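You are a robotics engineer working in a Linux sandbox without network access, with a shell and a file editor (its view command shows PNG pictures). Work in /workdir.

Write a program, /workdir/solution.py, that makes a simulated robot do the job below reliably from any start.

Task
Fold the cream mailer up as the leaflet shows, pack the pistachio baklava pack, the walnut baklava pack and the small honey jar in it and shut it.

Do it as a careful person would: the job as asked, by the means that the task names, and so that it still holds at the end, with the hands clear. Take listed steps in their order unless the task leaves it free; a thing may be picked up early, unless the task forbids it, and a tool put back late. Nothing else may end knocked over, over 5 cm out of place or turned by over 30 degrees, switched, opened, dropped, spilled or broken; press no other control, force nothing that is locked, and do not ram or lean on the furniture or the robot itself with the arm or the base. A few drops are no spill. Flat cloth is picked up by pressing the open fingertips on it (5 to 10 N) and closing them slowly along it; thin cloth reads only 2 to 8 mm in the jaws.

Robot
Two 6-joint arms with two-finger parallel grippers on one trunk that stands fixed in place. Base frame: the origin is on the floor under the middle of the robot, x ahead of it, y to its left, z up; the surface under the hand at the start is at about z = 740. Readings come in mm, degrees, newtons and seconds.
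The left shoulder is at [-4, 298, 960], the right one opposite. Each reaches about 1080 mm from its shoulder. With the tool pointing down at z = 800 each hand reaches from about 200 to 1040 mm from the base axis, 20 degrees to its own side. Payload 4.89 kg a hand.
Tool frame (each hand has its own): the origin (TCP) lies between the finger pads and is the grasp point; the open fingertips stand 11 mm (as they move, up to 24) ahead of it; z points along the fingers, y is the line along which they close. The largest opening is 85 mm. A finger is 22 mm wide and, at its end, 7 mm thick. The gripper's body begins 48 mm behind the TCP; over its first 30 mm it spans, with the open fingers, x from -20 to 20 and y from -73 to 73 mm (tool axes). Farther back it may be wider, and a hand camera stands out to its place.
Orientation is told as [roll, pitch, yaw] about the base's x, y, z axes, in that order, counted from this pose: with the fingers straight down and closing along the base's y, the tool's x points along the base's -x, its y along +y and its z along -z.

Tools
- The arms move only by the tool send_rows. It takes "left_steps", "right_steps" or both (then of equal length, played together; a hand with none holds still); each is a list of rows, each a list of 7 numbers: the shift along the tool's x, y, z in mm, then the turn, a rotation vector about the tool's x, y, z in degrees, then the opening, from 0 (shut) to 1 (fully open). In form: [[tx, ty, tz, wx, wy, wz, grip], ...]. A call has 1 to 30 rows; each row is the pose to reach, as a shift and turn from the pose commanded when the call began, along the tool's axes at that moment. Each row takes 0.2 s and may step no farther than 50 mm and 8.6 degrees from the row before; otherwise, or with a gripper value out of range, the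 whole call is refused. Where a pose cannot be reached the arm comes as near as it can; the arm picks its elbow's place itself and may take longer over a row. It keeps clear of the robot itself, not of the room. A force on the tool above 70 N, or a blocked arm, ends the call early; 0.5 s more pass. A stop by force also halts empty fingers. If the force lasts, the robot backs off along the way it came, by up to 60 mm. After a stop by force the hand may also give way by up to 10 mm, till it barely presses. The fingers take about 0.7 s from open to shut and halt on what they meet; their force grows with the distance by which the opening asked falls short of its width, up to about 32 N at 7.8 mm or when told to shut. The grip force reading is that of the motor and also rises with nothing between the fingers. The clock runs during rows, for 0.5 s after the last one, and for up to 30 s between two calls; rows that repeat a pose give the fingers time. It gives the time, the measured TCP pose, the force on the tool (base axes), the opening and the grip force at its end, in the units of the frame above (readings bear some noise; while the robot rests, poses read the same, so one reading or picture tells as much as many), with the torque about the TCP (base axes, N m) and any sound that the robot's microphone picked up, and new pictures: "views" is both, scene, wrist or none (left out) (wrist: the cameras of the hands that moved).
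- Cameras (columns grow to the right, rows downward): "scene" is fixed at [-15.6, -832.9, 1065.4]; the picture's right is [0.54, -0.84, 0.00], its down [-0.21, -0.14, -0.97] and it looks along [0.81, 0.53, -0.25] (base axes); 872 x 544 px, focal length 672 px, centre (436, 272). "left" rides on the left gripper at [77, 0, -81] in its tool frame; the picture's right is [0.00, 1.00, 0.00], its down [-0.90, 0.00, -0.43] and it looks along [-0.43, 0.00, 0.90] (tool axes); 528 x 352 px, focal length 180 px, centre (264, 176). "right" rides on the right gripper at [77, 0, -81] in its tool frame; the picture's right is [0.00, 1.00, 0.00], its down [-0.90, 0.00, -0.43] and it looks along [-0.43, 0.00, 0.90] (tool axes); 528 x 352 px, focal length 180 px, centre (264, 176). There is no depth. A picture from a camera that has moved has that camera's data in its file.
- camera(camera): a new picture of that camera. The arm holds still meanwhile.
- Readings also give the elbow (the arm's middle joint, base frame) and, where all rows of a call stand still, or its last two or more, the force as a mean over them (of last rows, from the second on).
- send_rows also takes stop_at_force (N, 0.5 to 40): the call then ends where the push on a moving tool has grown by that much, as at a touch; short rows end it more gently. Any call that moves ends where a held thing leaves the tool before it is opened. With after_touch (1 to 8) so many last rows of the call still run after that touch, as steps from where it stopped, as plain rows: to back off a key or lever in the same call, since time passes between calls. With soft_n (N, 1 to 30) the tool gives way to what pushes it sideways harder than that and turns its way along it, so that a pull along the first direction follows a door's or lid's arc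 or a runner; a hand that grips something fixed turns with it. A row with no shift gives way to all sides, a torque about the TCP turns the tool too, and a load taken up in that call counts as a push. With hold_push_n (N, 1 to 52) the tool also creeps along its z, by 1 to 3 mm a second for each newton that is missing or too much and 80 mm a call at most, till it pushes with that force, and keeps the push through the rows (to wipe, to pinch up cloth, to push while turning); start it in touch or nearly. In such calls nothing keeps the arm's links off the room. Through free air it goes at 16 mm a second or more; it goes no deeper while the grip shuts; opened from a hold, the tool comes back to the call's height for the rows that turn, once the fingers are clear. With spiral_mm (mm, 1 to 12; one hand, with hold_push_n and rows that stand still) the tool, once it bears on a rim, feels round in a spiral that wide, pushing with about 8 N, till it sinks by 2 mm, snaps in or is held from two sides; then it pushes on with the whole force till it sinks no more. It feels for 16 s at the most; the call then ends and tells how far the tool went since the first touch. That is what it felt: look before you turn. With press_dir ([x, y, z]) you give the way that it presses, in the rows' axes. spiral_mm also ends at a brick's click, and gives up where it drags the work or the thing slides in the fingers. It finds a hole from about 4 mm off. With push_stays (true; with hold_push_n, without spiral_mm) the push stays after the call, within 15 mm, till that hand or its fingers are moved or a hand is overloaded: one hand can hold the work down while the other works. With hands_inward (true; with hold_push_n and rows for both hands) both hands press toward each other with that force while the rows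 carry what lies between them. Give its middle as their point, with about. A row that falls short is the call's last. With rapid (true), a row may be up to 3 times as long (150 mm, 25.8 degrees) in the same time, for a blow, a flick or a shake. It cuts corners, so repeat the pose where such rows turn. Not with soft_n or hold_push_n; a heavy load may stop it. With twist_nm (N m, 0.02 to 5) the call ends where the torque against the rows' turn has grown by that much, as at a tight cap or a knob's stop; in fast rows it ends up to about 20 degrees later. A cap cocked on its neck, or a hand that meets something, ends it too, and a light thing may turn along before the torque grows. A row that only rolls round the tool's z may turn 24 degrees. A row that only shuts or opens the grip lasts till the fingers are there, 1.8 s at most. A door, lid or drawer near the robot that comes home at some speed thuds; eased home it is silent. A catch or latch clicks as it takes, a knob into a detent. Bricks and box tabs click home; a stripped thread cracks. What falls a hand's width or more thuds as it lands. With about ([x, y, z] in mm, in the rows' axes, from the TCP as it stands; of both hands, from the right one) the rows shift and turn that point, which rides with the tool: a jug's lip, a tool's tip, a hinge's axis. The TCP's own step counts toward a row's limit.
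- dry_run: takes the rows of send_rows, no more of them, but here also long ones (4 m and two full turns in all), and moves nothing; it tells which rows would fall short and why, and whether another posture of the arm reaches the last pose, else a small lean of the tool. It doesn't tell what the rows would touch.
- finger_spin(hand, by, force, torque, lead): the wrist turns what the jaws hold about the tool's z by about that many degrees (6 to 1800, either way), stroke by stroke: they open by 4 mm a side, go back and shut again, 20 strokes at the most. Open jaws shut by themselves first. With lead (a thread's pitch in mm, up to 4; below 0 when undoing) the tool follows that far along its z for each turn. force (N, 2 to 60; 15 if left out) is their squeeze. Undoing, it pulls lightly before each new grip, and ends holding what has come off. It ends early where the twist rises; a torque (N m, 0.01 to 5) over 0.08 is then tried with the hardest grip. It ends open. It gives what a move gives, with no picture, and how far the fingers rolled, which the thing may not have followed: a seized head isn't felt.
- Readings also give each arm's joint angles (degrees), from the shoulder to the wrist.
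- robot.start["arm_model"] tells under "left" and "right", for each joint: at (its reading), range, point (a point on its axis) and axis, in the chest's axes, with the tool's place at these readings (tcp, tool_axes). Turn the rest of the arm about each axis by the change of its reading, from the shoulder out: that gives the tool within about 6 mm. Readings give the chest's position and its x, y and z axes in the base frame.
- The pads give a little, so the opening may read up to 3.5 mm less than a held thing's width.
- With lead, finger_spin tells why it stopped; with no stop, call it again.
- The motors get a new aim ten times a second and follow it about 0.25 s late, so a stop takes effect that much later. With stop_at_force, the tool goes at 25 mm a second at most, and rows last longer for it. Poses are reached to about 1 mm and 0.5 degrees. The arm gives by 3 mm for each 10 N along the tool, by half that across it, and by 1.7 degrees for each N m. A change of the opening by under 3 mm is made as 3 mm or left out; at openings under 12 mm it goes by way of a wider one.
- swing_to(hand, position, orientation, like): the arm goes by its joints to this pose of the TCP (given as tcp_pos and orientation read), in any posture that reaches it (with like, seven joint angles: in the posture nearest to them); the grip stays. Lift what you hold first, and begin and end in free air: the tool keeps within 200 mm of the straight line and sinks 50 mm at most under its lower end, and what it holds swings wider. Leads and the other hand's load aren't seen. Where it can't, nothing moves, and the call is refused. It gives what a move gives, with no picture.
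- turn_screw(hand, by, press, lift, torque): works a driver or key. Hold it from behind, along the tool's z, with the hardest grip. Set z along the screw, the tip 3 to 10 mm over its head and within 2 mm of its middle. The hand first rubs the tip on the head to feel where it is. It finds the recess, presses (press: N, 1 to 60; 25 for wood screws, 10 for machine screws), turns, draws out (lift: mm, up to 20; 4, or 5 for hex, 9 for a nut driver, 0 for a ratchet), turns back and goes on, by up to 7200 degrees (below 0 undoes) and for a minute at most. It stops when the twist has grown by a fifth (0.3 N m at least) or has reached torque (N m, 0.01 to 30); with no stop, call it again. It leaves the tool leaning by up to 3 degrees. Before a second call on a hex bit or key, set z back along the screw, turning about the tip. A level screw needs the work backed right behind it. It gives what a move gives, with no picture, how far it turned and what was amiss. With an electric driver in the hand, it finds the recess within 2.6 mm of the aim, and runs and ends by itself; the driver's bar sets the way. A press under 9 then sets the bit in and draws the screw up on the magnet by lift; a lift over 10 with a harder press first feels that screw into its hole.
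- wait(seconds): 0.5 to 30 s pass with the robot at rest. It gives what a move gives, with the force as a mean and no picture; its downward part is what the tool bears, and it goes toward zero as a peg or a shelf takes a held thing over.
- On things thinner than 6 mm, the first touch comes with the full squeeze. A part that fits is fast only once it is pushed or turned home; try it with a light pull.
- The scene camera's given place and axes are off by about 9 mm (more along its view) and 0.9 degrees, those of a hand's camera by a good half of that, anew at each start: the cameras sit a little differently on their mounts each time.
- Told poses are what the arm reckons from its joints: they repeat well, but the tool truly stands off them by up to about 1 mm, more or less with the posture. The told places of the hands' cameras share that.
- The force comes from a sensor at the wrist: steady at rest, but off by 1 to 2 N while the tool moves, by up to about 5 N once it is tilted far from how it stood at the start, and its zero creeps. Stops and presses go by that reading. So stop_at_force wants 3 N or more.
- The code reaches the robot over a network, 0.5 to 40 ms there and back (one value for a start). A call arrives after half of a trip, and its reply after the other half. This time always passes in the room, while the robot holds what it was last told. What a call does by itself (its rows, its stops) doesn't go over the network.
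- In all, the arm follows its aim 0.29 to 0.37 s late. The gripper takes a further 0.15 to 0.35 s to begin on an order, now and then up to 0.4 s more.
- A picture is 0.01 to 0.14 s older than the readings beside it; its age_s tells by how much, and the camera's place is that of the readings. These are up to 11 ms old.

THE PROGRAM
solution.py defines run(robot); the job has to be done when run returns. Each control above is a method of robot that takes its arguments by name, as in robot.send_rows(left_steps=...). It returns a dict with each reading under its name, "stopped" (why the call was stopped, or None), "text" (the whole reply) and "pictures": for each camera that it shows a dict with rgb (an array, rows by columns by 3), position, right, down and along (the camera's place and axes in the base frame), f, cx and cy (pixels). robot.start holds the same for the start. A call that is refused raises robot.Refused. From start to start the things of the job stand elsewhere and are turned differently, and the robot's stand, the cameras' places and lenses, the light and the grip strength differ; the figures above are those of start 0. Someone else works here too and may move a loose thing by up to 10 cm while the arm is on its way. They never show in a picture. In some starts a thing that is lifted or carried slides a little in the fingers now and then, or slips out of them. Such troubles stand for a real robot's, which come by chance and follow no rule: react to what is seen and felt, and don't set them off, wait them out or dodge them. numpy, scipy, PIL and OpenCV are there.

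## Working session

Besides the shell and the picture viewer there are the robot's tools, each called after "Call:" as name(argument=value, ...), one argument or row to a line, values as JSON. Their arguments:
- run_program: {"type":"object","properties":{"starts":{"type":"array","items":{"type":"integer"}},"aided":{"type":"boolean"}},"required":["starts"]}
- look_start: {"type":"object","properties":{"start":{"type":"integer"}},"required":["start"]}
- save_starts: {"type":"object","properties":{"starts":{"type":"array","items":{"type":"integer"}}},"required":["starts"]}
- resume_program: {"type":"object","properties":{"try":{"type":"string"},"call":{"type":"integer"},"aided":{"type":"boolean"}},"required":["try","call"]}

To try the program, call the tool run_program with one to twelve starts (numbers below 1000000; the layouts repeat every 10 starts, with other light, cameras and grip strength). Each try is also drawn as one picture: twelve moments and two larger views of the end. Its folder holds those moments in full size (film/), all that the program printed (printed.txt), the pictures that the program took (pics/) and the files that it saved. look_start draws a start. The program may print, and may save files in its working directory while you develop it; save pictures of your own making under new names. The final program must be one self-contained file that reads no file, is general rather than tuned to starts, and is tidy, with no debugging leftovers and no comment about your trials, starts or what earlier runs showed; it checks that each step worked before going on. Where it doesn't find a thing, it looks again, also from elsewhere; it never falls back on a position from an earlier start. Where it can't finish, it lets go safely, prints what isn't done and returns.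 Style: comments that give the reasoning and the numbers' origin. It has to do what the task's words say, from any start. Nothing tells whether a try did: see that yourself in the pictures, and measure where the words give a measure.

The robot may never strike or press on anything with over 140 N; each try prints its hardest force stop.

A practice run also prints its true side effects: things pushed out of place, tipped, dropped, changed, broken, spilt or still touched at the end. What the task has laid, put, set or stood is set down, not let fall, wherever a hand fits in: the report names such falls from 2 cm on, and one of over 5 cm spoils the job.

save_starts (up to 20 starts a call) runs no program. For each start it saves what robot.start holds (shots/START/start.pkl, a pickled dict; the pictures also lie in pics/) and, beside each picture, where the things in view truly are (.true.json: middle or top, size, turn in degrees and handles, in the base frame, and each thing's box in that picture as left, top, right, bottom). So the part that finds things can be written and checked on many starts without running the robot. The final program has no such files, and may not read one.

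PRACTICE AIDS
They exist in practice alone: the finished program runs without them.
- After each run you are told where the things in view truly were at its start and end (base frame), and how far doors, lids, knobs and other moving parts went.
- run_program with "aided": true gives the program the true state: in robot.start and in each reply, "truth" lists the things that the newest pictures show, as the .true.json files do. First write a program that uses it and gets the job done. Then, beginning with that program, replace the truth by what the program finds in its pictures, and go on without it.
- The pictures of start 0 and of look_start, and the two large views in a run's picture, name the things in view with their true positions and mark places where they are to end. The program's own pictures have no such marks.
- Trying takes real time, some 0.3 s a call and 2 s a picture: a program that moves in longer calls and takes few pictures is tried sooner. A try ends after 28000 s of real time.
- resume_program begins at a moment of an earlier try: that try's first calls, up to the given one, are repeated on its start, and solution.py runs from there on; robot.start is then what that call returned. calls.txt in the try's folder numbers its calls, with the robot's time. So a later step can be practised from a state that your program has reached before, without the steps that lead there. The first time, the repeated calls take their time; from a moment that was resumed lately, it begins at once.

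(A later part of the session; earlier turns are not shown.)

```bash
cd /workdir && cat src/30_vision.py src/35_items.py
```

```text
# ---------------------------------------------------------------- pictures

class View:
    """A picture, with its camera moved by `fix` (3 shifts, 3 turns, in the camera's axes).

    `hands` holds each hand's (TCP, axes, opening), so that what they hide is known.
    """

    def __init__(self, camera, picture, hands, fix=np.zeros(6)):
        self.picture = dict(picture)
        if camera in hands:     # tied to the TCP reading, so that eye and hand share their error
            self.picture['position'] = hands[camera][0] + hands[camera][1] @ CAMERA_MOUNT
        self.rgb = np.asarray(picture['rgb'], np.float32)
        self.light = cv2.GaussianBlur(self.rgb[..., 0], (0, 0), 0.6)   # cream is brightest in red
        self.fields = {}        # line fields, by their blur
        self.focus = picture['f']
        self.centre = np.array([picture['cx'], picture['cy']]) - 0.5
        self.correct(fix)
        hidden = np.zeros(self.light.shape, np.uint8)
        for hand, (tcp, R, gap) in hands.items():
            for middle, axes, half in gripper_parts(gap):
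                corners = tcp + (middle + (BOX_CORNERS * half) @ axes.T) @ R.T
                if ((corners - self.eye) @ self.axes[2]).min() > 5:
                    pixels = self.project(corners).clip(-9999, 9999).astype(np.int32)
                    cv2.fillConvexPoly(hidden, cv2.convexHull(pixels), 1)
        hidden[[0, -1]] = hidden[:, [0, -1]] = 1
        self.room = cv2.distanceTransform(1 - hidden, cv2.DIST_L2, 3)

    def correct(self, fix):
        told = np.array([self.picture[k] for k in ('right', 'down', 'along')], float)
        self.eye = np.asarray(self.picture['position'], float) + fix[:3] @ told
        self.axes = cv2.Rodrigues(np.radians(fix[3:]))[0].T @ told

    def project(self, points):
        q = (points - self.eye) @ self.axes.T
        return q[..., :2] / np.maximum(q[..., 2:], 1.0) * self.focus + self.centre

    def ground(self, pixels, height):
        """Where the rays through pixels meet the level `height` over the table."""
        flat = (np.asarray(pixels, float) - self.centre) / self.focus
        rays = flat @ self.axes[:2] + self.axes[2]
        return self.eye + rays * (TABLE + height - self.eye[2]) / np.minimum(rays[..., 2:], -1e-3)

    def shows(self, pixels, margin=7):
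        """Which pixels lie `margin` inside the picture and as far from any hand."""
        rows, columns = self.room.shape
        at = np.round(np.clip(pixels, 0, [columns - 1, rows - 1])).astype(int)
        return self.room[at[..., 1], at[..., 0]] > margin

    def sample(self, image, pixels):
        at = np.clip(pixels, -9, 9999).astype(np.float32)
        return cv2.remap(image, at, None, cv2.INTER_LINEAR, borderMode=cv2.BORDER_REPLICATE)

    def edges(self, points, normals, reach):
        """For rim points, the steepest drop of light within `reach` pixels along the normal.

        Gives the pixels of the drops, the picture's normals there and which were found.
        """
        pixels = self.project(points)
        tangent = self.project(points + np.cross(Z, normals)) - pixels
        across = tangent[:, ::-1] * [1, -1] / (np.linalg.norm(tangent, axis=1, keepdims=True) + 1e-9)
        across *= np.sign(((self.project(points + normals) - pixels) * across).sum(1))[:, None]
        steps = np.arange(-reach - 1, reach + 1.01, 0.25)
        light = self.sample(self.light, pixels[:, None] + across[:, None] * steps[:, None])
        drop = light[:, :-6] - light[:, 6:]
        best = drop.argmax(1)
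        each = np.arange(len(best))
        found = (best > 0) & (best < drop.shape[1] - 1) & self.shows(pixels)
        found &= drop[each, best] > 0.08 * light[each, best] + 3
        best = best.clip(1, drop.shape[1] - 2)
        a, b, c = (drop[each, best + k] for k in (-1, 0, 1))
        offset = steps[best + 3] + 0.125 * (a - c) / np.minimum(a - 2 * b + c, -1e-6)
        return pixels + across * offset.clip(-reach, reach)[:, None], across, found


def robust_step(misfit, x, scale, prior):
    """One Gauss-Newton step on misfit(x) in pixels; misfits beyond `scale` count less and less."""
    def stacked(v):
        return np.concatenate([misfit(v), prior(v)])

    now = stacked(x)
    slope = np.array([(stacked(x + e * 1e-3) - now) / 1e-3 for e in np.eye(len(x))]).T
    weight = np.ones(len(now))
    n = len(now) - len(prior(x))
    weight[:n] = 1 / np.sqrt(1 + (now[:n] / scale) ** 2)
    return x - np.linalg.lstsq(slope * weight[:, None], now * weight, rcond=None)[0]


CELL = 6.0      # mm a cell in the maps from above


def slope_map(view):
    """Grid over the work area, and at each cell the direction in which the light rises."""
    grid = np.stack(np.meshgrid(np.arange(250, 1350, CELL), np.arange(-900, 900, CELL)), -1)
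    pixels = view.project(np.dstack([grid, np.full(grid.shape[:2], TABLE)]))
    light = cv2.GaussianBlur(np.log(view.sample(view.light, pixels) + 20), (0, 0), 1.0)
    slope = np.dstack(np.gradient(light)[::-1])
    seen = cv2.erode(view.shows(pixels).astype(np.uint8), np.ones((5, 5), np.uint8))
    # Capped, so that a faint edge in dim light counts as much as a glaring one.
    return grid, slope / np.hypot(np.linalg.norm(slope, axis=2), 0.04)[..., None] * seen[..., None]


def search_blank(view):
    """Pose at which the flat blank's rim best meets dark-to-light steps, and that match (0..1)."""
    grid, slope = slope_map(view)
    slope = cv2.GaussianBlur(slope.astype(np.float32), (0, 0), 1.0)
    half = int(300 / CELL)
    best = (-1, None)
    for yaw in range(-180, 180, 3):
        R = turn(Z, yaw)
        cells = np.round((RIM @ R.T)[:, :2] / CELL).astype(int) + half
        stamp = np.zeros((2 * half + 1, 2 * half + 1, 2), np.float32)
        np.add.at(stamp, (cells[:, 1], cells[:, 0]), -(RIM_NORMALS @ R.T)[:, :2] / len(RIM))
        match = sum(cv2.filter2D(slope[..., k], -1, stamp[..., k], borderType=cv2.BORDER_CONSTANT)
                    for k in (0, 1))
        cell = np.unravel_index(match.argmax(), match.shape)
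        best = max(best, (match[cell], (*grid[cell], yaw)), key=lambda b: b[0])
    return np.array(best[1]), best[0]


def rim_edges(view, pose, reach):
    return view.edges(on_table(pose, RIM), RIM_NORMALS @ turn(Z, pose[2]).T, reach)


def rim_misfit(view, pose, edges):
    pixels, across, found = edges
    return ((view.project(on_table(pose, RIM[found])) - pixels[found]) * across[found]).sum(1)


def fit_blank(view, pose):
    """Pose of the flat blank refined on its rim, and the share of the rim that agrees."""
    for reach in (10, 8, 6, 4, 3, 2, 2):
        edges, start = rim_edges(view, pose, reach), pose
        for _ in range(2):
            pose = robust_step(lambda p: rim_misfit(view, p, edges), pose, reach / 3,
                               lambda p: (p - start) / 30)
    return pose, (abs(rim_misfit(view, pose, edges)) < 1.5).sum() / len(RIM)


def calibrate(views, poses):
    """A hand camera's fix and the blank's pose, from several views of the blank lying still.

    `poses` are the views' own fits. Also gives the worst view's median misfit in pixels.
    """
    told_error = np.array([5, 5, 5, 0.5, 0.5, 0.5])      # as stated for the hand cameras
    x = np.r_[poses[0], np.zeros(6)]

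    def misfits(v):
        for view in views:
            view.correct(v[3:])
        return [rim_misfit(view, v[:3], e) for view, e in zip(views, edges)]

    for reach in (5, 4, 3, 2, 2, 1.5):
        edges = [rim_edges(view, pose, reach) for view, pose in zip(views, poses)]
        for _ in range(3):
            x = robust_step(lambda v: np.concatenate(misfits(v)), x, reach / 4,
                            lambda v: v[3:] / told_error)
        worst = max(np.median(abs(m)) if len(m) > 60 else 9 for m in misfits(x))
        poses = [x[:3]] * len(views)
    return x[3:], x[:3], worst


def find_table_edge(views, blank):
    """The table's edge nearest the robot, as a pose on it whose y points onto the table."""
    maps = [slope_map(view) for view in views]
    points = maps[0][0].reshape(-1, 2) - blank[:2]
    slope = sum(m[1] for m in maps).reshape(-1, 2)
    near = np.linalg.norm(points, axis=1) < 500
    points, slope = points[near], slope[near]
    facing = np.degrees(np.arctan2(blank[1], blank[0])) - 90
    best = (-1, None)
    for yaw in facing + np.arange(-75, 75, 1.0):
        inward = turn(Z, yaw)[:2, 1]
        votes, bins = np.histogram(points @ inward, np.arange(-420, 0, CELL), weights=slope @ inward)
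        spot = blank[:2] + inward * (bins[votes.argmax()] + CELL / 2)
        best = max(best, (votes.max(), (*spot, yaw)), key=lambda b: b[0])
    edge = np.array(best[1])
    line = np.outer(np.arange(-450, 450, 5.0), X)
    for reach in (8, 5, 3, 2, 2):
        hits = []
        for view in views:
            points = on_table(edge, line)
            pixels, _, found = view.edges(points, np.tile(-turn(Z, edge[2])[:, 1], (len(line), 1)), reach)
            found &= np.all([depth_in(p[3], relative(blank, points)) < -12 for p in PANELS.values()], axis=0)
            if found.any():
                hits.append(relative(edge, view.ground(pixels[found], 0))[:, :2])
        if sum(map(len, hits)) < 60:
            return None
        hits = np.vstack(hits)
        fit = least_squares(lambda k: k[0] + k[1] * hits[:, 0] - hits[:, 1], [0, 0], loss='cauchy').x
        edge = np.r_[on_table(edge, fit[0] * Y)[:2], edge[2] + np.degrees(np.arctan(fit[1]))]
    return edge


# ---------------------------------------------------------------- the things to pack

def prism(outline, height):
    return np.array([(x, y, z) for x, y in outline for z in (0, height)], float)


CIRCLE = np.array([(np.cos(a), np.sin(a)) for a in np.radians(np.arange(0, 360, 15))])
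PACK_SHAPE = prism([(44, 22), (-44, 22), (-44, -22), (44, -22)], 28)
JAR_SHAPE = prism(21 * CIRCLE, 33)
PISTACHIO, WALNUT, JAR = 'pistachio baklava pack', 'walnut baklava pack', 'small honey jar'
# name: (shape, hue, hue tolerance, least saturation): green, red and amber
THINGS = {PISTACHIO: (PACK_SHAPE, 110, 40, 0.25), WALNUT: (PACK_SHAPE, 0, 17, 0.38),
          JAR: (JAR_SHAPE, 42, 22, 0.42)}


def colour_mask(view, name, least):
    """Pixels of a thing's colour, once the grey of the table has taken out the colour cast."""
    rgb = cv2.GaussianBlur(view.rgb, (0, 0), 0.6)
    top = rgb.max(2)
    pale = (rgb.min(2) > 0.72 * top) & (top > 50) & (top < 235)
    if pale.any():
        grey = np.median(rgb[pale], axis=0)
        rgb = rgb * (grey.mean() / grey)
    hue, saturation, value = cv2.split(cv2.cvtColor(rgb, cv2.COLOR_RGB2HSV))
    return (abs(wrap(hue - THINGS[name][1])) < THINGS[name][2]) & (saturation > least) & (saturation * value > 8)


def climb(score, x, strides):
    """Pattern search: the best x near the given one, and its score."""
    best = score(x)
    moves = np.vstack([np.eye(len(x)), -np.eye(len(x))])
    for stride in strides:
        for _ in range(12):
            higher, trial = max(((score(x + stride * m), x + stride * m) for m in moves), key=first)
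            if higher <= best:
                break
            best, x = higher, trial
    return x, best


def fit_thing(view, name, blob, level):
    """Pose at which a thing standing at `level` best matches a blob of its colour, and the match."""
    zoom = 4                                # drawn finer than the pixels, for a smooth overlap
    corner = blob.min(0) - 40
    size = (blob.max(0) - corner + 41)[::-1]
    middle = view.ground(blob.mean(0), level + 15)[:2]

    def drawn(pixels):
        fine = np.round((pixels - corner + 0.5) * zoom - 0.5).clip(-9999, 9999).astype(np.int32)
        return cv2.fillConvexPoly(np.zeros(size * zoom, np.uint8), cv2.convexHull(fine), 1)

    def outline(pose, shape):
        return drawn(view.project(on_table(pose, shape + level * Z)))

    if name != JAR:
        seen = drawn(np.vstack([blob + 0.25, blob - 0.25]))     # the hull covers the lettering too

        def overlap(pose):
            model = outline(pose, PACK_SHAPE)
            return np.count_nonzero(model & seen) / np.count_nonzero(model | seen)

        return climb(overlap, max((np.r_[middle, yaw] for yaw in range(0, 180, 15)), key=overlap), (6, 3, 1.5, 0.7, 0.3))

    # The jar's label is white: the jar is what is amber or brighter than the table round it.
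    around = view.project(on_table([*middle, 0], np.c_[42 * CIRCLE, np.full(len(CIRCLE), level + 15)]))
    table = np.median(view.sample(view.light, around[None]))
    window = np.stack(np.meshgrid(*(np.arange(n * zoom) for n in size[::-1])), -1) / zoom + corner - 0.375
    seen = view.sample((colour_mask(view, JAR, 0.2) | (view.light > 1.22 * table)).astype(np.float32), window)

    def contrast(spot):
        jar, wider = (outline([*spot, 0], shape) for shape in (JAR_SHAPE, prism(27 * CIRCLE, 39) - 3 * Z))
        return cv2.mean(seen, jar)[0] - cv2.mean(seen, wider & (1 - jar))[0]

    spot, match = climb(contrast, middle, (6, 3, 1.5, 0.7))
    return np.r_[spot, 0], match


def find_thing(view, name, edge, level=0.0):
    """Best (pose, match) of a thing standing on the table in this view, or None."""
    rows, columns = np.indices(view.light.shape)
    pixels = np.dstack([columns, rows])
    # The floor is brown like the honey, so what lies before the table's edge is left out.
    mask = colour_mask(view, name, THINGS[name][3]) & (relative(edge, view.ground(pixels, level))[..., 1] > 3)
    count, labels = cv2.connectedComponents(cv2.dilate(mask.astype(np.uint8), np.ones((2, 2), np.uint8)))
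    fits = []
    for label in np.flatnonzero(np.bincount(labels[mask], minlength=count) > 9):
        blob = pixels[mask & (labels == label)]
        spot = view.ground(blob.mean(0), level)
        span = np.ptp(view.project(spot + THINGS[name][0]), axis=0).max()
        if norm(spot - view.eye) < 900 and 0.3 < np.ptp(blob, axis=0).max() / span < 1.7 and view.shows(blob, 1).all():
            fits.append(fit_thing(view, name, blob, level))
    return max((fit for fit in fits if fit[1] > (0.6 if name == JAR else 0.78)), key=lambda fit: fit[1], default=None)


def looks_like_table(view, points, edge):
    """Whether the picture has the table's own tint and about its brightness at all these points."""
    rgb = np.log(cv2.GaussianBlur(view.rgb, (0, 0), 1.2) + 12)
    middle = relative(edge, points.mean(0))[0]
    around = view.project(on_table(edge, [(middle + x, y, 0) for x in range(-200, 201, 20) for y in range(20, 300, 20)]))
    table = np.median(view.sample(rgb, around[view.shows(around, 1)][None])[0], axis=0)
    change = view.sample(rgb, view.project(points)[None])[0] - table
    return np.ptp(change, axis=1).max() < 0.2 and -0.7 < change.mean(1).min() and change.mean(1).max() < 0.45
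```

```bash
cd /workdir && cat src/37_folded.py src/40_arms.py
```

```text
# ---------------------------------------------------------------- seeing the folded mailer
# Its faces are lit too differently to be told by colour, so the panels' outlines are matched
# to lines in the picture, whichever side of a line is the brighter.

NAMES = list(PANELS)
Fit = namedtuple('Fit', 'pose angles evidence match')


def card_lines(spacing=5):
    """Points along all outlines: flat place, outward normal, panel, and the panel that is
    hinged there (-1 on a cut edge)."""
    rows = []
    for i, name in enumerate(NAMES):
        points, normals = along_outline(PANELS[name][3], spacing)
        hinged = np.full(len(points), -1)
        for j, (parent, crease, axis, corners) in enumerate(PANELS.values()):
            if parent is not None and (j == i or parent == name):
                on_line = abs((points - crease[:2]) @ np.cross(axis, Z)[:2]) < 0.1
                hinged[on_line & (depth_in(corners, points) > -0.1)] = j
        kept = np.hypot(points[:, 0], points[:, 1] + LID_Y) > 14        # not at the thumb notch
        rows.append(np.c_[points, np.full(len(points), CARD / 2), normals, np.zeros(len(points)),
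                          np.full(len(points), i), hinged][kept])
    rows = np.vstack(rows)
    return rows[:, :3], rows[:, 3:6], rows[:, 6].astype(int), rows[:, 7].astype(int)


LINE_POINTS, LINE_NORMALS, LINE_PANEL, LINE_HINGE = card_lines()
BY_CHANCE = 0.22    # mean response of an outline laid on clutter; the right one has twice that


def line_field(view, blur):
    """Per pixel the doubled direction of the colour's slope, of length 0 (even) to 1 (sharp line)."""
    if blur not in view.fields:
        light = cv2.GaussianBlur(view.rgb, (0, 0), 0.8)
        bright = cv2.blur(cv2.dilate(light, np.ones((7, 7), np.uint8)), (3, 3)) + 20
        down, right = np.gradient(light, axis=(0, 1)) / bright
        slope = np.sqrt((right ** 2 + down ** 2).mean(2)) + 1e-6
        field = np.dstack([(right ** 2 - down ** 2).mean(2), (2 * right * down).mean(2)])
        field *= ((view.room > 2) / (slope * (slope + 0.03)))[..., None]      # 3 % a pixel counts half
        view.fields[blur] = cv2.GaussianBlur(field.astype(np.float32), (0, 0), blur)
    return view.fields[blur]


class Outline:
    """Those lines of the mailer that a view shows at a pose and fold angles, on some panels or all."""

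    def __init__(self, view, pose, angles, panels=NAMES):
        self.view = view
        self.chosen = np.isin(LINE_PANEL, [NAMES.index(name) for name in panels])
        bends = np.array([abs(angles.get(name, 0)) for name in NAMES])
        self.chosen &= (LINE_HINGE < 0) | (bends[LINE_HINGE] > 30)      # a flat crease hardly shows
        self.lift = 0
        points, tangents, faces = self.folded(angles)
        eye = relative(pose, view.eye)
        free = view.shows(view.project(on_table(pose, points)), 3)
        for name, (R, t) in list(placed(angles).items())[1:]:
            a, b = (eye - t) @ R, (points - t) @ R
            share = (a[2] - CARD / 2) / (a[2] - b[:, 2] + 1e-9)
            free &= (share < 0) | (share > 0.993) | (depth_in(PANELS[name][3], a + (b - a) * share[:, None]) < -1)
        # Of the card's two faces, a crease shows on the near one and a cut edge on the outermost.
        sight = points - eye
        near = -np.sign((sight * faces).sum(1))
        outermost = near * np.sign((sight * np.cross(tangents, faces)).sum(1))
        self.lift = (CARD / 2 * np.where(LINE_HINGE[self.chosen] < 0, outermost, near))[free, None]
        self.chosen[self.chosen] = free
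        self.count = free.sum()

    def folded(self, angles):
        """The lines' points, their directions and their panels' normals, in the box frame."""
        frames = placed(angles)
        R, t = (np.array([frames[name][k] for name in NAMES])[LINE_PANEL[self.chosen]] for k in (0, 1))
        points, tangents = (np.einsum('nij,nj->ni', R, v[self.chosen]) for v in (LINE_POINTS, np.cross(Z, LINE_NORMALS)))
        return points + t + self.lift * R[:, :, 2], tangents, R[:, :, 2]

    def drawn(self, pose, angles):
        """Pixels of the lines, and the unit normals to them in the picture."""
        points, tangents, _ = self.folded(angles)
        pixels = self.view.project(on_table(pose, points))
        along = self.view.project(on_table(pose, points + tangents)) - pixels
        return pixels, along[:, ::-1] * [1, -1] / (np.linalg.norm(along, axis=1, keepdims=True) + 1e-9)

    def response(self, pixels, across, blur):
        """How well the picture has a line with the normal `across` at each pixel (rows by columns of them)."""
        field = self.view.sample(line_field(self.view, blur), pixels)
        return field[..., 0] * (across[..., 0] ** 2 - across[..., 1] ** 2) + field[..., 1] * 2 * across[..., 0] * across[..., 1]

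    def evidence(self, pose, angles, blur=0.5):
        """Lines that show speak for a state and missing ones against it; hidden ones do neither."""
        if not self.count:
            return 0.0
        pixels, across = self.drawn(pose, angles)
        return (self.response(pixels[None], across, blur) - BY_CHANCE).sum()

    def best_poses(self, pose, angles, reach, turns, count):
        """The best matching poses on a grid of shifts up to `reach` and of turns, some way apart."""
        steps = np.arange(-reach, reach + 1, 3.0)
        shifts = np.array([(x, y, 0) for x in steps for y in steps])
        found = []
        for yaw in turns:
            turned = pose + [0, 0, yaw]
            pixels = self.view.project(on_table(turned, self.folded(angles)[0][::2]) + shifts[:, None])
            match = self.response(pixels, self.drawn(turned, angles)[1][::2], 1.0).mean(1)
            found.append(np.c_[turned + shifts, match])
        found, poses = np.vstack(found), []
        for _ in range(count):
            poses.append(found[found[:, 3].argmax(), :3].copy())
            found[np.linalg.norm((found[:, :3] - poses[-1]) * [1, 1, 2], axis=1) < 9, 3] = -1
        return poses


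def with_children(name):
    return [name] + [n for child, panel in PANELS.items() if panel[0] == name for n in with_children(child)]


def refine(view, pose, angles, spreads):
    """Pose and the angles named in `spreads`, drawn to the nearest lines."""
    names = list(spreads)
    x = start = np.r_[pose, [angles.get(name, 0.0) for name in names]]
    doubt = np.r_[20, 20, 10, [min(spreads[name], 24) / 2 for name in names]]

    def state(v):
        return v[:3], {**angles, **dict(zip(names, v[3:]))}

    for reach in (4, 3, 2.5, 2, 1.5, 1.5):
        outline = Outline(view, *state(x))
        if outline.count < 30:
            return Fit(pose, angles, 0.0, 0.0)
        pixels, across = outline.drawn(*state(x))
        steps = np.arange(-reach, reach + 0.01, 0.125)
        response = outline.response(pixels[:, None] + across[:, None] * steps[:, None], across[:, None], 0.5)
        response = cv2.GaussianBlur(response.astype(np.float32), (9, 1), 2)
        best = response.argmax(1)
        weight = response.max(1).clip(0) * (best > 0) * (best < len(steps) - 1)
        lines = pixels + across * steps[best, None]
        x = robust_step(lambda v: ((outline.drawn(*state(v))[0] - lines) * across).sum(1) * weight,
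                        x, reach / 5, lambda v: (v - start) / doubt)
    evidence = outline.evidence(*state(x))
    return Fit(*state(x), evidence, evidence / outline.count + BY_CHANCE)


def fit_mailer(view, pose, expected, spreads, reach=120, turns=range(-30, 31, 3)):
    """The mailer within `reach` of a pose; `spreads` tells how far which angles may fall short."""
    outline = Outline(view, pose, expected)
    if outline.count < 30:
        return Fit(pose, expected, 0.0, 0.0)
    starts = [pose] + outline.best_poses(pose, expected, reach, turns, 4)
    fit = max((refine(view, start, expected, spreads) for start in starts), key=lambda fit: fit.evidence)
    for name in (name for name in NAMES if spreads.get(name, 0) > 8):
        trials = [{**fit.angles, name: expected[name] + off} for off in np.arange(-spreads[name], 25, 3)]
        trial = max(trials, key=lambda a: Outline(view, fit.pose, a, with_children(name)).evidence(fit.pose, a, 1.0))
        if abs(trial[name] - fit.angles[name]) > 4:
            other = refine(view, fit.pose, trial, spreads)
            fit = other if other.evidence > fit.evidence + 3 else fit
    return fit


# ---------------------------------------------------------------- moving

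def blend(hand, start, end, stride, degrees=8.0):
    """Poses from `start` to `end`, `stride` mm and `degrees` apart at most.

    The finger direction and the last joint are blended, so that joint never meets its stop.
    """
    (p0, R0), (p1, R1) = start, end
    spins = spin_of(hand, p0, R0), spin_of(hand, p1, R1)
    change = turn_vector(R0.T @ R1)
    count = int(max(1, np.ceil(norm(p1 - p0) / stride), np.ceil(norm(change) / degrees)))
    while True:
        poses = []
        for u in np.arange(1, count + 1) / count:
            p = p0 + (p1 - p0) * u
            if norm(change) < 20 and abs(spins[1] - spins[0]) < 90:
                poses.append((p, R0 @ cv2.Rodrigues(np.radians(change) * u)[0]))
            else:
                along = unit(R0[:, 2] + (R1[:, 2] - R0[:, 2]) * u)
                poses.append((p, with_spin(hand, p, along, spins[0] + (spins[1] - spins[0]) * u)))
        turns = [norm(turn_vector(a[1].T @ b[1])) for a, b in zip([start] + poses, poses)]
        if max(turns) <= 8.3 or count > 200:        # a row may turn 8.6 degrees
            return poses
        count += 1 + count // 8


def distance_to_hand(points, tcp, R, gap):
    """Least distance from the points to the hand."""
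    local = (points - tcp) @ R
    local = local[np.linalg.norm(local - [0, 0, -100], axis=1) < 230]
    least = 80.0
    for middle, axes, half in gripper_parts(gap) if len(local) else ():
        beyond = np.maximum(abs((local - middle) @ axes) - half, 0)
        least = min(least, np.sqrt((beyond ** 2).sum(1).min()))
    return least


def hand_points(tcp, R, gap):
    """Points on the hand: the corners of its parts and the thirds of their long edges."""
    spots = np.vstack([BOX_CORNERS, BOX_CORNERS * [1, 1, 1 / 3]])
    return tcp + np.vstack([m + (spots * half) @ axes.T for m, axes, half in gripper_parts(gap)]) @ R.T


class Arms:
    """The robot's controls in terms of base-frame poses (TCP, axes) and openings in mm."""

    def __init__(self, robot):
        self.robot = robot
        self.readings = dict(robot.start)
        self.aim = {hand: self.pose(hand) for hand in HANDS}
        self.opening = {hand: min(self.gap(hand), 85.0) for hand in HANDS}
        self.load = {hand: None for hand in HANDS}      # points of what it carries, in tool axes
        self.fix = {camera: np.zeros(6) for camera in (*HANDS, 'scene')}

    def take(self, reply):
        self.readings.update({k: v for k, v in reply.items() if v is not None})
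        return reply

    def pose(self, hand):
        tilt = Rotation.from_euler('xyz', self.readings[hand + '_orientation'], degrees=True)
        return np.array(self.readings[hand + '_tcp_pos'], float), tilt.as_matrix() @ TOOL_DOWN

    def gap(self, hand):
        return float(self.readings[hand + '_finger_gap'])

    def force(self, hand):
        return np.array(self.readings[hand + '_ft_force'], float)

    def view(self, camera, picture=None):
        if picture is None:
            picture = self.take(self.robot.camera(camera=camera))['pictures'][camera]
        hands = {hand: (*self.pose(hand), self.gap(hand)) for hand in HANDS}
        return View(camera, picture, hands, self.fix[camera])

    def steps(self, hand, way, stride):
        """Rows (TCP, axes, opening) through poses (TCP, axes[, opening]), `stride` mm apart."""
        steps, here, opening = [], self.aim[hand], self.opening[hand]
        for tcp, R, *asked in way:
            part = blend(hand, here, (tcp, R), stride)
            openings = np.linspace(opening, asked[0] if asked else opening, len(part) + 1)[1:]
            steps += [(*pose, g) for pose, g in zip(part, openings)]
            here, opening = (tcp, R), openings[-1]
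        return steps

    def play(self, steps, **options):
        """Send equally many rows for one hand or both, in as few calls as there may be."""
        done, total = 0, len(next(iter(steps.values())))
        while done < total:
            # A turn vector is only clear below 180 degrees, so a long turn takes two calls.
            end = next((i for i in range(done, total) if i - done == 30 or any(
                norm(turn_vector(self.aim[hand][1].T @ steps[hand][i][1])) > 160 for hand in steps)), total)
            for hand in steps:
                p0, R0 = self.aim[hand]
                options[hand + '_steps'] = [
                    np.r_[R0.T @ (p - p0), turn_vector(R0.T @ R), np.clip(g / 85, 0, 1)].tolist()
                    for p, R, g in steps[hand][done:end]]
            reply = self.take(self.robot.send_rows(**options))
            stopped = reply['stopped']
            if stopped:
                row = re.search(r'stopped in row (\d+)', reply['text'])
                end = min(end, done + int(row.group(1))) if row else end
            for hand in steps:
                *aim, self.opening[hand] = steps[hand][end - 1]
                self.aim[hand] = self.pose(hand) if stopped or 'hold_push_n' in options else tuple(aim)
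            done = total if stopped else end
            if 'left the tool' in str(stopped) and all(self.load[hand] is None for hand in steps):
                # Card that slides out from between the fingers passes for a lost load: go on from there.
                steps = {hand: self.steps(hand, rows[end - 1:end], 12) + rows[end:] for hand, rows in steps.items()}
                done, total = 0, min(map(len, steps.values()))
        return reply

    def move(self, hand, way, stride=20.0, rest=0, **options):
        """Go through poses, then stay for `rest` rows."""
        steps = self.steps(hand, way, stride)
        last = steps[-1] if steps else (*self.aim[hand], self.opening[hand])
        return self.play({hand: steps + [last] * rest}, **options)

    def fly(self, hand, way, stride=45.0, rest=1):
        """Move through free air, where the pose reached is the best reckoning of the aim."""
        reply = self.move(hand, way, stride, rest)
        self.aim[hand] = self.pose(hand)
        return reply

    def wait(self, seconds):
        self.take(self.robot.wait(seconds=seconds))

    def grip(self, hand, opening):
        return self.move(hand, [(*self.aim[hand], opening)])

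    def shift(self, hand, by, stride=20.0):
        tcp, R = self.aim[hand]
        return self.fly(hand, [(tcp + by, R)], stride)

    def press(self, hand, newtons, rows=7):
        """From just above the work, press down and keep pressing while the other hand moves."""
        down = (self.aim[hand][1].T @ -Z).tolist()
        return self.move(hand, [], rest=rows, hold_push_n=newtons, press_dir=down, push_stays=True)
```

```bash
cd /workdir && cat src/45_moves.py src/50_scene.py
```

```text
# ---------------------------------------------------------------- the folds, as hand poses
# All are given for the right hand in the box frame and mirrored for the left. The finger and
# camera directions come from a search for the widest clearance between the hand's boxes and
# the card, within both arms' reach.
#
# A crease springs back by 0.455 of its bend plus 4 degrees (measured by bending and letting
# go), so a wall has to be bent to about 150 degrees to stay upright.

EDGE_Y = -32.0      # the table's edge under the blank: the front wall and a strip hang over it


def on_panel(angles, name, x, y):
    """A point of a panel's outer face (as placed in the flat blank), and the way into the card."""
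    R, t = placed(angles)[name]
    return R @ [x, y, 0] + t, R[:, 2]


def pushing(keys, name, angle, angles=None):
    """Hand pose that holds a panel at `angle`; keys: (angle, x, y, fingers, camera)."""
    (x, y), R = between(keys, angle)
    return fingertip_on(*on_panel({**(angles or {}), name: angle}, name, x, y), R), R


def pressing(x, y, R, gap=0.0, height=0.0):
    """Hand pose with the fingertips on the lying card at (x, y), or `height` above it."""
    return fingertip_on(np.array([x, y, CARD + height]), -Z, R, gap), R


def from_front(lean):
    return axes_from(leaning(Y, lean), -Y)


# The hand slips under the wing like a spatula and works in toward the back wall itself.
BACK_KEYS = [(42, 77, 128, -0.86, -0.25, -0.45, -0.25, -0.52, 0.82),
             (60, 77, 113, -0.87, -0.29, -0.40, -0.03, -0.73, 0.68),
             (90, 76, 106, -0.81, -0.29, -0.51, 0.05, -0.90, 0.43),
             (120, 55, 106, -0.69, -0.33, -0.65, 0.32, -0.94, 0.14),
             (150, 40, 106, -0.60, -0.31, -0.74, 0.54, -0.83, -0.10)]
FRONT_HAND = from_front(47)
FRONT_KEYS = [(angle, -14, y, *FRONT_HAND[:, 2], *FRONT_HAND[:, 0]) for angle, y in ((30, -107), (90, -101))]
FRONT_HOLD = pressing(46, 16, axes_from((-0.48, 0.16, -0.86), (0.22, -0.93, -0.29)))
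FLOOR_HOLD = pressing(24, 9, axes_from((-0.38, 0.17, -0.91), (0.75, -0.51, -0.41)))
WALL_KEYS = {'back': BACK_KEYS, 'front': [(a, 55, -103, -0.2, 0.25, -0.95, 0, -1, 0) for a in (0, 1)]}

# The fingertips circle an ear's crease: (angle, radius, height, fingers, camera). They stay low,
# as a push high up tips the wall until the ear digs into the floor. The ear leads by 17 degrees.
EAR_KEYS = {'back ear': [(-50, 76, 26, -0.50, 0.53, -0.68, 0.3, -0.6, -0.7),
                         (-25, 58, 21, -0.55, 0.48, -0.68, 0.3, -0.7, -0.7),
                         (30, 49, 18, -0.48, 0.37, -0.79, 0.3, -0.8, -0.6),
                         (90, 42, 14, -0.30, 0.28, -0.91, 0.5, -0.8, -0.4),
                         (148, 42, 15, -0.35, 0.33, -0.88, 0.4, -0.8, -0.4)],
            'front ear': [(-62, 46, 22, -0.12, 0.15, -0.98, 0, -1, 0),
                          (0, 42, 16, -0.15, 0.15, -0.98, 0, -1, 0),
                          (90, 42, 14, -0.28, 0.08, -0.96, 0, -1, 0),
                          (148, 42, 14, -0.36, -0.06, -0.93, 0, -1, 0)]}


def round_ear(name, angle):
    (radius, height), R = between(EAR_KEYS[name], angle)
    tips = ([EAR_X, WALL_Y, height] + turn(Z, -angle) @ X * radius) * [1, 1 if name == 'back ear' else -1, 1]
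    return tips - tip_ahead(0) * R[:, 2], R


def see_saw(edge_y, tilt):
    """Open fingers astride the table's edge: one tips the blank up, the other lays it down again.

    The overbent lid later meets this hand and is bent back a little, which makes room.
    """
    tcp, R = pressing(0, -2, turn(Z, 30) @ from_front(58), 85, 0.5)
    return edge_y * Y + turn(X, tilt) @ tcp, turn(X, tilt) @ R


def jaws(inner_x, gap, y, z, lean, yaw=0):
    """Pose and opening with the tip of the inner pad, the one toward the box, at (inner_x, y, z)."""
    R = turn(Z, yaw) @ from_front(lean)
    return np.array([inner_x, y, z]) + turn(Z, yaw) @ X * gap / 2 - tip_ahead(gap) * R[:, 2], R, gap


# One finger lifts the side from under its overhang and bends the top fold over; the other then
# comes down outside the wall and keeps it upright while the jaws shut on both layers.
SIDE_LIFT = [jaws(*row) for row in (
    (152, 85, -49, -32, 50, -22), (152, 85, -49, -8, 50, -22), (151, 85, -49, 6, 50, -22),
    (144, 85, -49, 21, 50, -22), (133, 85, -48, 32, 50, -18), (120, 85, -46, 40, 50, -10), (108, 85, -45, 45, 48))]
SIDE_OVER = [jaws(*row) for row in (
    (108, 85, -41, 75, 43), (106, 85, -35, 110, 36), (91, 85, -32, 114, 33), (77, 85, -28, 111, 30),
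    (59, 85, -20, 95, 26), (48, 78, -10, 76, 22), (45, 66, -2, 62, 20))]
SIDE_DOWN = [jaws(*row) for row in (
    (45, 54, 4, 52, 20), (47, 49, 8, 42, 20), (52, 44, 8, 30, 20), (60, 36, 8, 20, 20), (67, 29, 8, 13, 20))]
SIDE_PINCH = [jaws(80, 14, 8, 13, 20), jaws(89, 0, 8, 13, 20)]
STRIP_PRESS = pressing(86, 0, from_front(20), 0, 64)

WALL_GRIP = jaws(77, 26, -8, 44, 20)


# ---------------------------------------------------------------- packing and shutting, as hand poses

UPRIGHT = {'back': 90, 'front': 90, 'lid': -10,
           **{(name, s): 90 for name in ('front ear', 'back ear', 'outer', 'top', 'inner') for s in (1, -1)}}
WIDTH = {PISTACHIO: 44, WALNUT: 44, JAR: 42}
# The knuckles fit between the side walls only near the middle. So each pack is set down there
# and pushed aside, which leaves the jar a place and the wings 6 mm: (x set down, x pushed to).
PACK_PLACES = {PISTACHIO: (-18, -52), WALNUT: (18, -7)}
JAR_X = 44


def holding(name, pose, tilt, level=0.0):
    """Base-frame hand pose round a thing; the fingers close along the pose's x and lean toward its y.

    The grip is high on the thing, so that the fingers' links stay above the box's walls.
    """
    R = turn(Z, pose[2]) @ from_front(tilt)
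    tips = on_table(pose, [0, 7 * np.sin(np.radians(tilt)), level + (19 if name == JAR else 13)])
    return tips - tip_ahead(WIDTH[name]) * R[:, 2], R


def nudging(x):
    """Fingers a little apart, flat against the side of a pack whose middle is at x."""
    R = axes_from(leaning(Y, 8), X)
    return np.array([x + 22 + 11, -1, 15]) - tip_ahead(14) * R[:, 2], R, 14


def backstop(point, push, along, camera):
    """Shut fingertips 1 mm off a wall, to keep the light box from sliding when pushed."""
    R = axes_from(along, camera)
    return fingertip_on(np.array(point), push, R), R


SIDE_STOP = backstop([OUTER_X + CARD / 2, 0, 22], -X, (-0.55, 0.25, -0.8), -Y)
BACK_STOP = backstop([0, WALL_Y + CARD / 2, 45], -Y, (-0.4, -0.22, -0.89), (0.75, 0.65, 0))


def on_wing(wing, lid):
    """Jaws on a wing's upper corner, leaning 15 degrees away from the lid so as to clear the tuck."""
    F, t = placed({'back': 90, 'lid': lid, ('wing', 1): wing})['wing', 1]
    R = F @ axes_from(turn(Z, -15) @ -Y, X)
    return F @ [WING_X + 26, LID_Y + 73, CARD / 2] + t - tip_ahead(0) * R[:, 2], R


# (wing, lid): the wings' roots pass between the side walls once the lid is at 22 degrees.
WING_PATH = [(25, 14), (70, 12), (96, 14), (95, 30), (93, 52)]


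def astride_wing(wing, lid):
    """Jaws round the wing where it stands, but already turned as they will grip it: that saves reach."""
    (tcp, R), turned = on_wing(wing, lid), on_wing(*WING_PATH[0])[1]
    return tcp + tip_ahead(0) * (R[:, 2] - turned[:, 2]), turned


def from_aside(lean):
    """As from the front, but also pointing inward, which suits the far arm's reach."""
    return turn(X, lean) @ turn(Y, 18) @ from_front(0)


def rear_edge_at(point, lean):
    R = from_aside(lean)
    return point - R @ [-11, 0, tip_ahead(0)], R


def on_tuck(lid, tuck, lean, out):
    """The fingertips' rear edge on a spot of the tuck, `out` mm from its crease."""
    return rear_edge_at(on_panel({'back': 90, 'lid': lid, 'tuck': tuck}, 'tuck', 0, TUCK_Y + out)[0], lean)


# A push on the stiff tuck's face only shuts the lid, so the tuck is first bent over the front wall.
TUCK_OVER_WALL = [on_tuck(87, tuck, 10, 42) for tuck in (*range(-24, 69, 6), 50, 35, 20, 0, -25)]
# Pushing its edge toward the lid's hinge with the fingers' side then raises the lid and bends the
# tuck to 110 degrees, as in a toggle. The fingertips' places are (y, z).
TUCK_TOGGLE = [rear_edge_at(np.array([0, y, z]), 3) for y, z in (
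    (-112, 78), (-99, 78), (-87, 62), (-76, 58), (-64, 68), (-34, 69), (-60, 82), (-80, 96), (-95, 100))]
# (lid, tuck): the tuck's edge clears the front wall while the lid is short of 59 degrees.
TUCK_PATH = [(42, 36), (43, 64), (53, 92), (55, 119), (71, 114)]


def on_lid(lid, out=95, lean=22, x=20):
    R = from_aside(lean)
    return fingertip_on(*on_panel({'back': 90, 'lid': lid}, 'lid', x, LID_Y + out), R), R


LID_HOLD = on_lid(88, 45, -8, 25)


def finely(path, step):
    """A table of angles with rows put in, so that none changes by more than `step` at a time."""
    path = np.array(path, float)
    return np.vstack([path[:1]] + [np.linspace(a, b, int(np.ceil(abs(b - a).max() / step)) + 1)[1:]
                                   for a, b in zip(path, path[1:])])


# ---------------------------------------------------------------- knowing the scene, getting about

def panel_points(corners):
    low, high = corners.min(0), corners.max(0)
    grid = np.stack(np.meshgrid(*(np.arange(a + 5, b, 10) for a, b in zip(low, high))), -1).reshape(-1, 2)
    points = np.vstack([corners, along_outline(corners, 6)[0], grid[depth_in(corners, grid) > 3]])
    return np.c_[points, np.full(len(points), CARD / 2)]


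PANEL_POINTS = {name: panel_points(panel[3]) for name, panel in PANELS.items()}


def card_points(angles):
    frames = placed(angles)
    return np.vstack([points @ frames[name][0].T + frames[name][1] for name, points in PANEL_POINTS.items()])


def thing_points(name, pose):
    shape = THINGS[name][0]
    rim = along_outline(convex(shape[:, :2]), 8)[0]
    return on_table(pose, prism(np.vstack([rim, rim / 2]), shape[:, 2].max()))


def arm_room(hand, pose, obstacles):
    return min(obstacles.query(arm_points(hand, *pose), distance_upper_bound=200)[0].min(), 200) - ARM_RADIUS


# Camera places in the box frame, from which the floor, the walls and the lid all show.
EYES = np.array([(140, -195, 225), (90, -170, 300), (180, -170, 230), (60, -240, 240)], float)


def looking(hand, target, distance, tilt, spin):
    """Hand pose that has a point in the part of the picture that the fingers leave free."""
    toward = unit([-0.27, 0, 1])
    while True:
        tcp = target + 250 * Z
        for _ in range(3):
            R = with_spin(hand, tcp, leaning(target - SHOULDER[hand], tilt), spin)
            tcp = target - R @ (CAMERA_MOUNT + distance * toward)
        if stretch(hand, tcp, R) < FULL_STRETCH - 30 or tilt > 55:
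            return tcp, R
        tilt += 4


class Scene:
    """What is known of the table, the mailer and the things, and how the hands get about in it."""

    def __init__(self, robot):
        self.arms = Arms(robot)
        self.box = None         # the mailer's pose
        self.angles = {}        # its creases; none listed lie flat
        self.edge = None        # a pose on the table's edge
        self.things = {}        # name: pose, while it stands on the table
        self.surveyed = []      # views of the table before anything was moved
        self.home = dict(self.arms.aim)

    def in_base(self, side, tcp, R, box=None):
        """Base-frame pose of a right-hand pose in the box frame, mirrored to `side`."""
        box = self.box if box is None else box
        tcp, R = mirrored(side, tcp, R)
        return on_table(box, tcp), turn(Z, box[2]) @ R

    def standing(self, card=None, without=None):
        """Points on the things and on the mailer (or on `card` in its stead)."""
        if card is None:
            card = [] if self.box is None else on_table(self.box, card_points(self.angles))
        return np.vstack([np.reshape(card, (-1, 3))] + [thing_points(name, pose) for name, pose in self.things.items()
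                                                        if name != without])

    def straying(self, hand, pose):
        """How far the forearm swings out beyond where it began, beside the table: furniture may stand there."""
        start, now = (arm_points(hand, *p)[9:] - SHOULDER[hand] for p in (self.home[hand], pose))
        outward = unit(np.cross(Z, start[0])) * np.sign(SHOULDER[hand][1])
        now = now[np.linalg.norm(now[:, :2], axis=1) > 250]
        if self.edge is not None:
            now = now[relative(self.edge, now + SHOULDER[hand])[:, 1] < 0]
        return (now @ outward).max(initial=0)

    def clearance(self, hand, pose, gap, obstacles):
        """Room round the hand, its load and its arm at a pose; below 0 where the arm cannot reach it."""
        points, rooms = hand_points(*pose, gap), [arm_room(hand, pose, obstacles)]
        if self.arms.load[hand] is not None:
            load = pose[0] + self.arms.load[hand] @ pose[1].T
            points = np.vstack([points, load])
            # A load stays over the table, so that it would not fall to the floor.
            rooms += [obstacles.query(load)[0].min(), relative(self.edge, load)[:, 1].min() + 20]
        over = points[:, 2] - TABLE
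        if self.edge is not None:
            over = np.maximum(over, -relative(self.edge, points)[:, 1])
        return min(*rooms, distance_to_hand(obstacles.data, *pose, gap), over.min(), 4 * spare_reach(hand, *pose))

    def obstacles(self, hand):
        other = OTHER[hand]
        return cKDTree(np.vstack([self.standing(), hand_points(*self.arms.pose(other), self.arms.opening[other])]))

    def travel(self, hand, tcp, R, gap):
        """Take a hand to a pose by the shortest of some detours that keeps it clear."""
        arms, obstacles = self.arms, self.obstacles(hand)
        start, end = arms.aim[hand], (tcp, R)
        gaps = {arms.opening[hand], gap}
        allowed = max(self.straying(hand, start), self.straying(hand, end)) + 32

        def room(poses):
            return min(min(self.clearance(hand, pose, g, obstacles), allowed - self.straying(hand, pose))
                       for pose in poses for g in gaps)

        def eased(pose, up, back):
            homeward = unit((SHOULDER[hand] - pose[0]) * [1, 1, 0])
            return pose[0] + up * Z + back * homeward, pose[1]

        wanted = min(25, room([start, end]) - 2)
        best = (-1e9, None)
        for up, back in ((0, 0), (50, 0), (30, 60), (110, 30), (60, 140), (190, 70), (150, 200), (280, 130)):
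            corners = [eased(start, up, back), eased(end, up, back), end] if up else [end]
            poses = [p for a, b in zip([start] + corners, corners) for p in blend(hand, a, b, 18)]
            best = max(best, (room(poses), corners), key=lambda b: b[0])
            if best[0] >= wanted:
                break
        if best[0] < min(wanted, 2):
            raise Trouble(f'the {hand} hand finds no free way')
        way = [(*corner, gap) for corner in best[1]]
        for _ in range(2):
            arms.fly(hand, way, rest=2)
            if norm(arms.pose(hand)[0] - tcp) < 3:
                return
            way = way[-1:]
        raise Trouble(f'the {hand} hand does not get where it should')

    def look(self, hand, target, distance=330, tilt=0, spin=0):
        self.travel(hand, *looking(hand, target, distance, tilt, spin), 85)
        return self.arms.view(hand)

    def look_at(self, spot, distance):
        """A view of a spot from the nearer hand, unless only the other one gets there without straying."""
        def cost(hand):
            pose = looking(hand, spot, distance, 15, 0)
            return spare_reach(hand, *pose) < 10, self.straying(hand, pose) > 15, hand != self.near_hand(spot)

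        hand = min(HANDS, key=cost)
        if cost(hand)[0]:
            return []
        if self.box is not None:
            self.park(OTHER[hand])
        return [self.look(hand, spot, distance, 15)]

    def park(self, hand):
        """Out of the other hand's way: high up and drawn back from the box toward its own shoulder."""
        toward = np.r_[self.box[:2] - SHOULDER[hand][:2], 0]
        ahead = unit(toward)
        tcp = SHOULDER[hand] + np.clip(norm(toward) - 250, 350, 440) * ahead + 70 * Z
        self.travel(hand, tcp, with_spin(hand, tcp, leaning(ahead, 10), 0), 85)

    def spreads(self, doubted=()):
        """The creases that are free to move, and by how much they may fall short of what is noted."""
        rolled = [s for s in HAND_OF if self.angles.get(('inner', s), 0) > 70]
        locked = [(name, s) for s in rolled for name in ('outer', 'top', 'inner', 'front ear', 'back ear')]
        locked += ['back', 'front'] if len(rolled) == 2 else []
        return {name: max(angle + 10, 30) if name in doubted else 8 for name, angle in self.angles.items()
                if name in doubted or name not in locked}

    def see_box(self, side, *doubted):
        """Look at the partly folded mailer from a front corner; note its pose and its folds."""
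        hand = HAND_OF[side]
        for eye in EYES:
            R = axes_from([20, 10, 35] - eye, -Z) @ turn(Y, 18)
            pose = self.in_base(side, eye - R @ CAMERA_MOUNT, R)
            if self.clearance(hand, pose, 85, self.obstacles(hand)) < 15 or abs(spin_of(hand, *pose)) > 170:
                continue
            self.travel(hand, *pose, 85)
            view = self.arms.view(hand)
            fit = fit_mailer(view, self.box, self.angles, self.spreads(doubted))
            self.keep(hand, view, fit, doubted)     # dev
            if fit.match > 0.38:
                self.box, self.angles = fit.pose, dict(fit.angles)
                return view
        raise Trouble('the mailer is lost from sight')

    def near_hand(self, point):
        return min(HANDS, key=lambda hand: norm(point[:2] - SHOULDER[hand][:2]))

    # ------------------------------------------------------------ the first survey

    def spot_blank(self):
        """A rough pose of the flat blank: from the pictures at hand, else by looking about."""
        views = [self.arms.view(c, p) for c, p in self.arms.robot.start['pictures'].items()]
        spots = [np.array([x, y, TABLE]) for x in (700, 900) for y in (0, -350, 350)]
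        while True:
            pose, match = max(map(search_blank, views), key=lambda found: found[1], default=(None, 0))
            if match > 0.42:        # clutter alone matches up to 0.35
                return pose
            if not spots:
                raise Trouble('the flat mailer is not to be seen')
            views = self.look_at(spots.pop(0), 430)

    def see_blank(self, hand, distance=380, spin=0):
        """Look at the flat blank and note its pose; gives the view."""
        for attempt in range(4):
            view = self.look(hand, on_table(self.box, 60 * Y), distance + 25 * attempt, 0, spin - 30 * attempt)
            pose, agreed = fit_blank(view, self.box)
            if agreed < 0.6:
                pose, agreed = fit_blank(view, search_blank(view)[0])
            if agreed > 0.4:
                self.box = pose
                return view
        raise Trouble('the flat mailer is lost from sight')

    def survey(self):
        """Find the blank, true both hand cameras up on it, then find the edge and the things."""
        self.box = self.spot_blank()
        near = self.near_hand(self.box)
        seen = self.surveyed
        for hand in (OTHER[near], near):
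            self.park(OTHER[hand])
            for _ in range(3):      # views that disagree mean that the blank was moved meanwhile
                views, poses = [], []
                for distance, spin in ((340, -65), (400, 0), (340, 65)):
                    views.append(self.see_blank(hand, distance, spin))
                    poses.append(self.box)
                fix, pose, misfit = calibrate(views, poses)
                if misfit < 0.45:
                    break
            else:
                raise Trouble(f'the {hand} camera gives no steady view of the mailer')
            self.arms.fix[hand], self.box = fix, pose
            seen += views
        self.edge = find_table_edge(seen, self.box)
        if self.edge is None:
            raise Trouble("the table's edge is not to be seen")
        for name in THINGS:
            self.find(name, seen)

    def find(self, name, views=()):
        """Note a thing's pose: from the given views, else by looking along the table."""
        here = relative(self.edge, on_table(self.box, np.zeros(3)))[0]
        likely = 1 if name == JAR else -1
        spots = [on_table(self.edge, [here + side * x, y, 0])
                 for x, y in ((300, 150), (330, 330), (480, 150)) for side in (likely, -likely)]
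        if name in self.things:
            spots.insert(0, on_table(self.things.pop(name), np.zeros(3)))
        while True:
            fits = [f for f in (find_thing(view, name, self.edge) for view in views) if f]
            if fits:
                self.things[name] = max(fits, key=lambda f: f[1])[0]
                return self.things[name]
            if not spots:
                raise Trouble(f'the {name} is not to be seen')
            views = self.look_at(spots.pop(0), 330)
```

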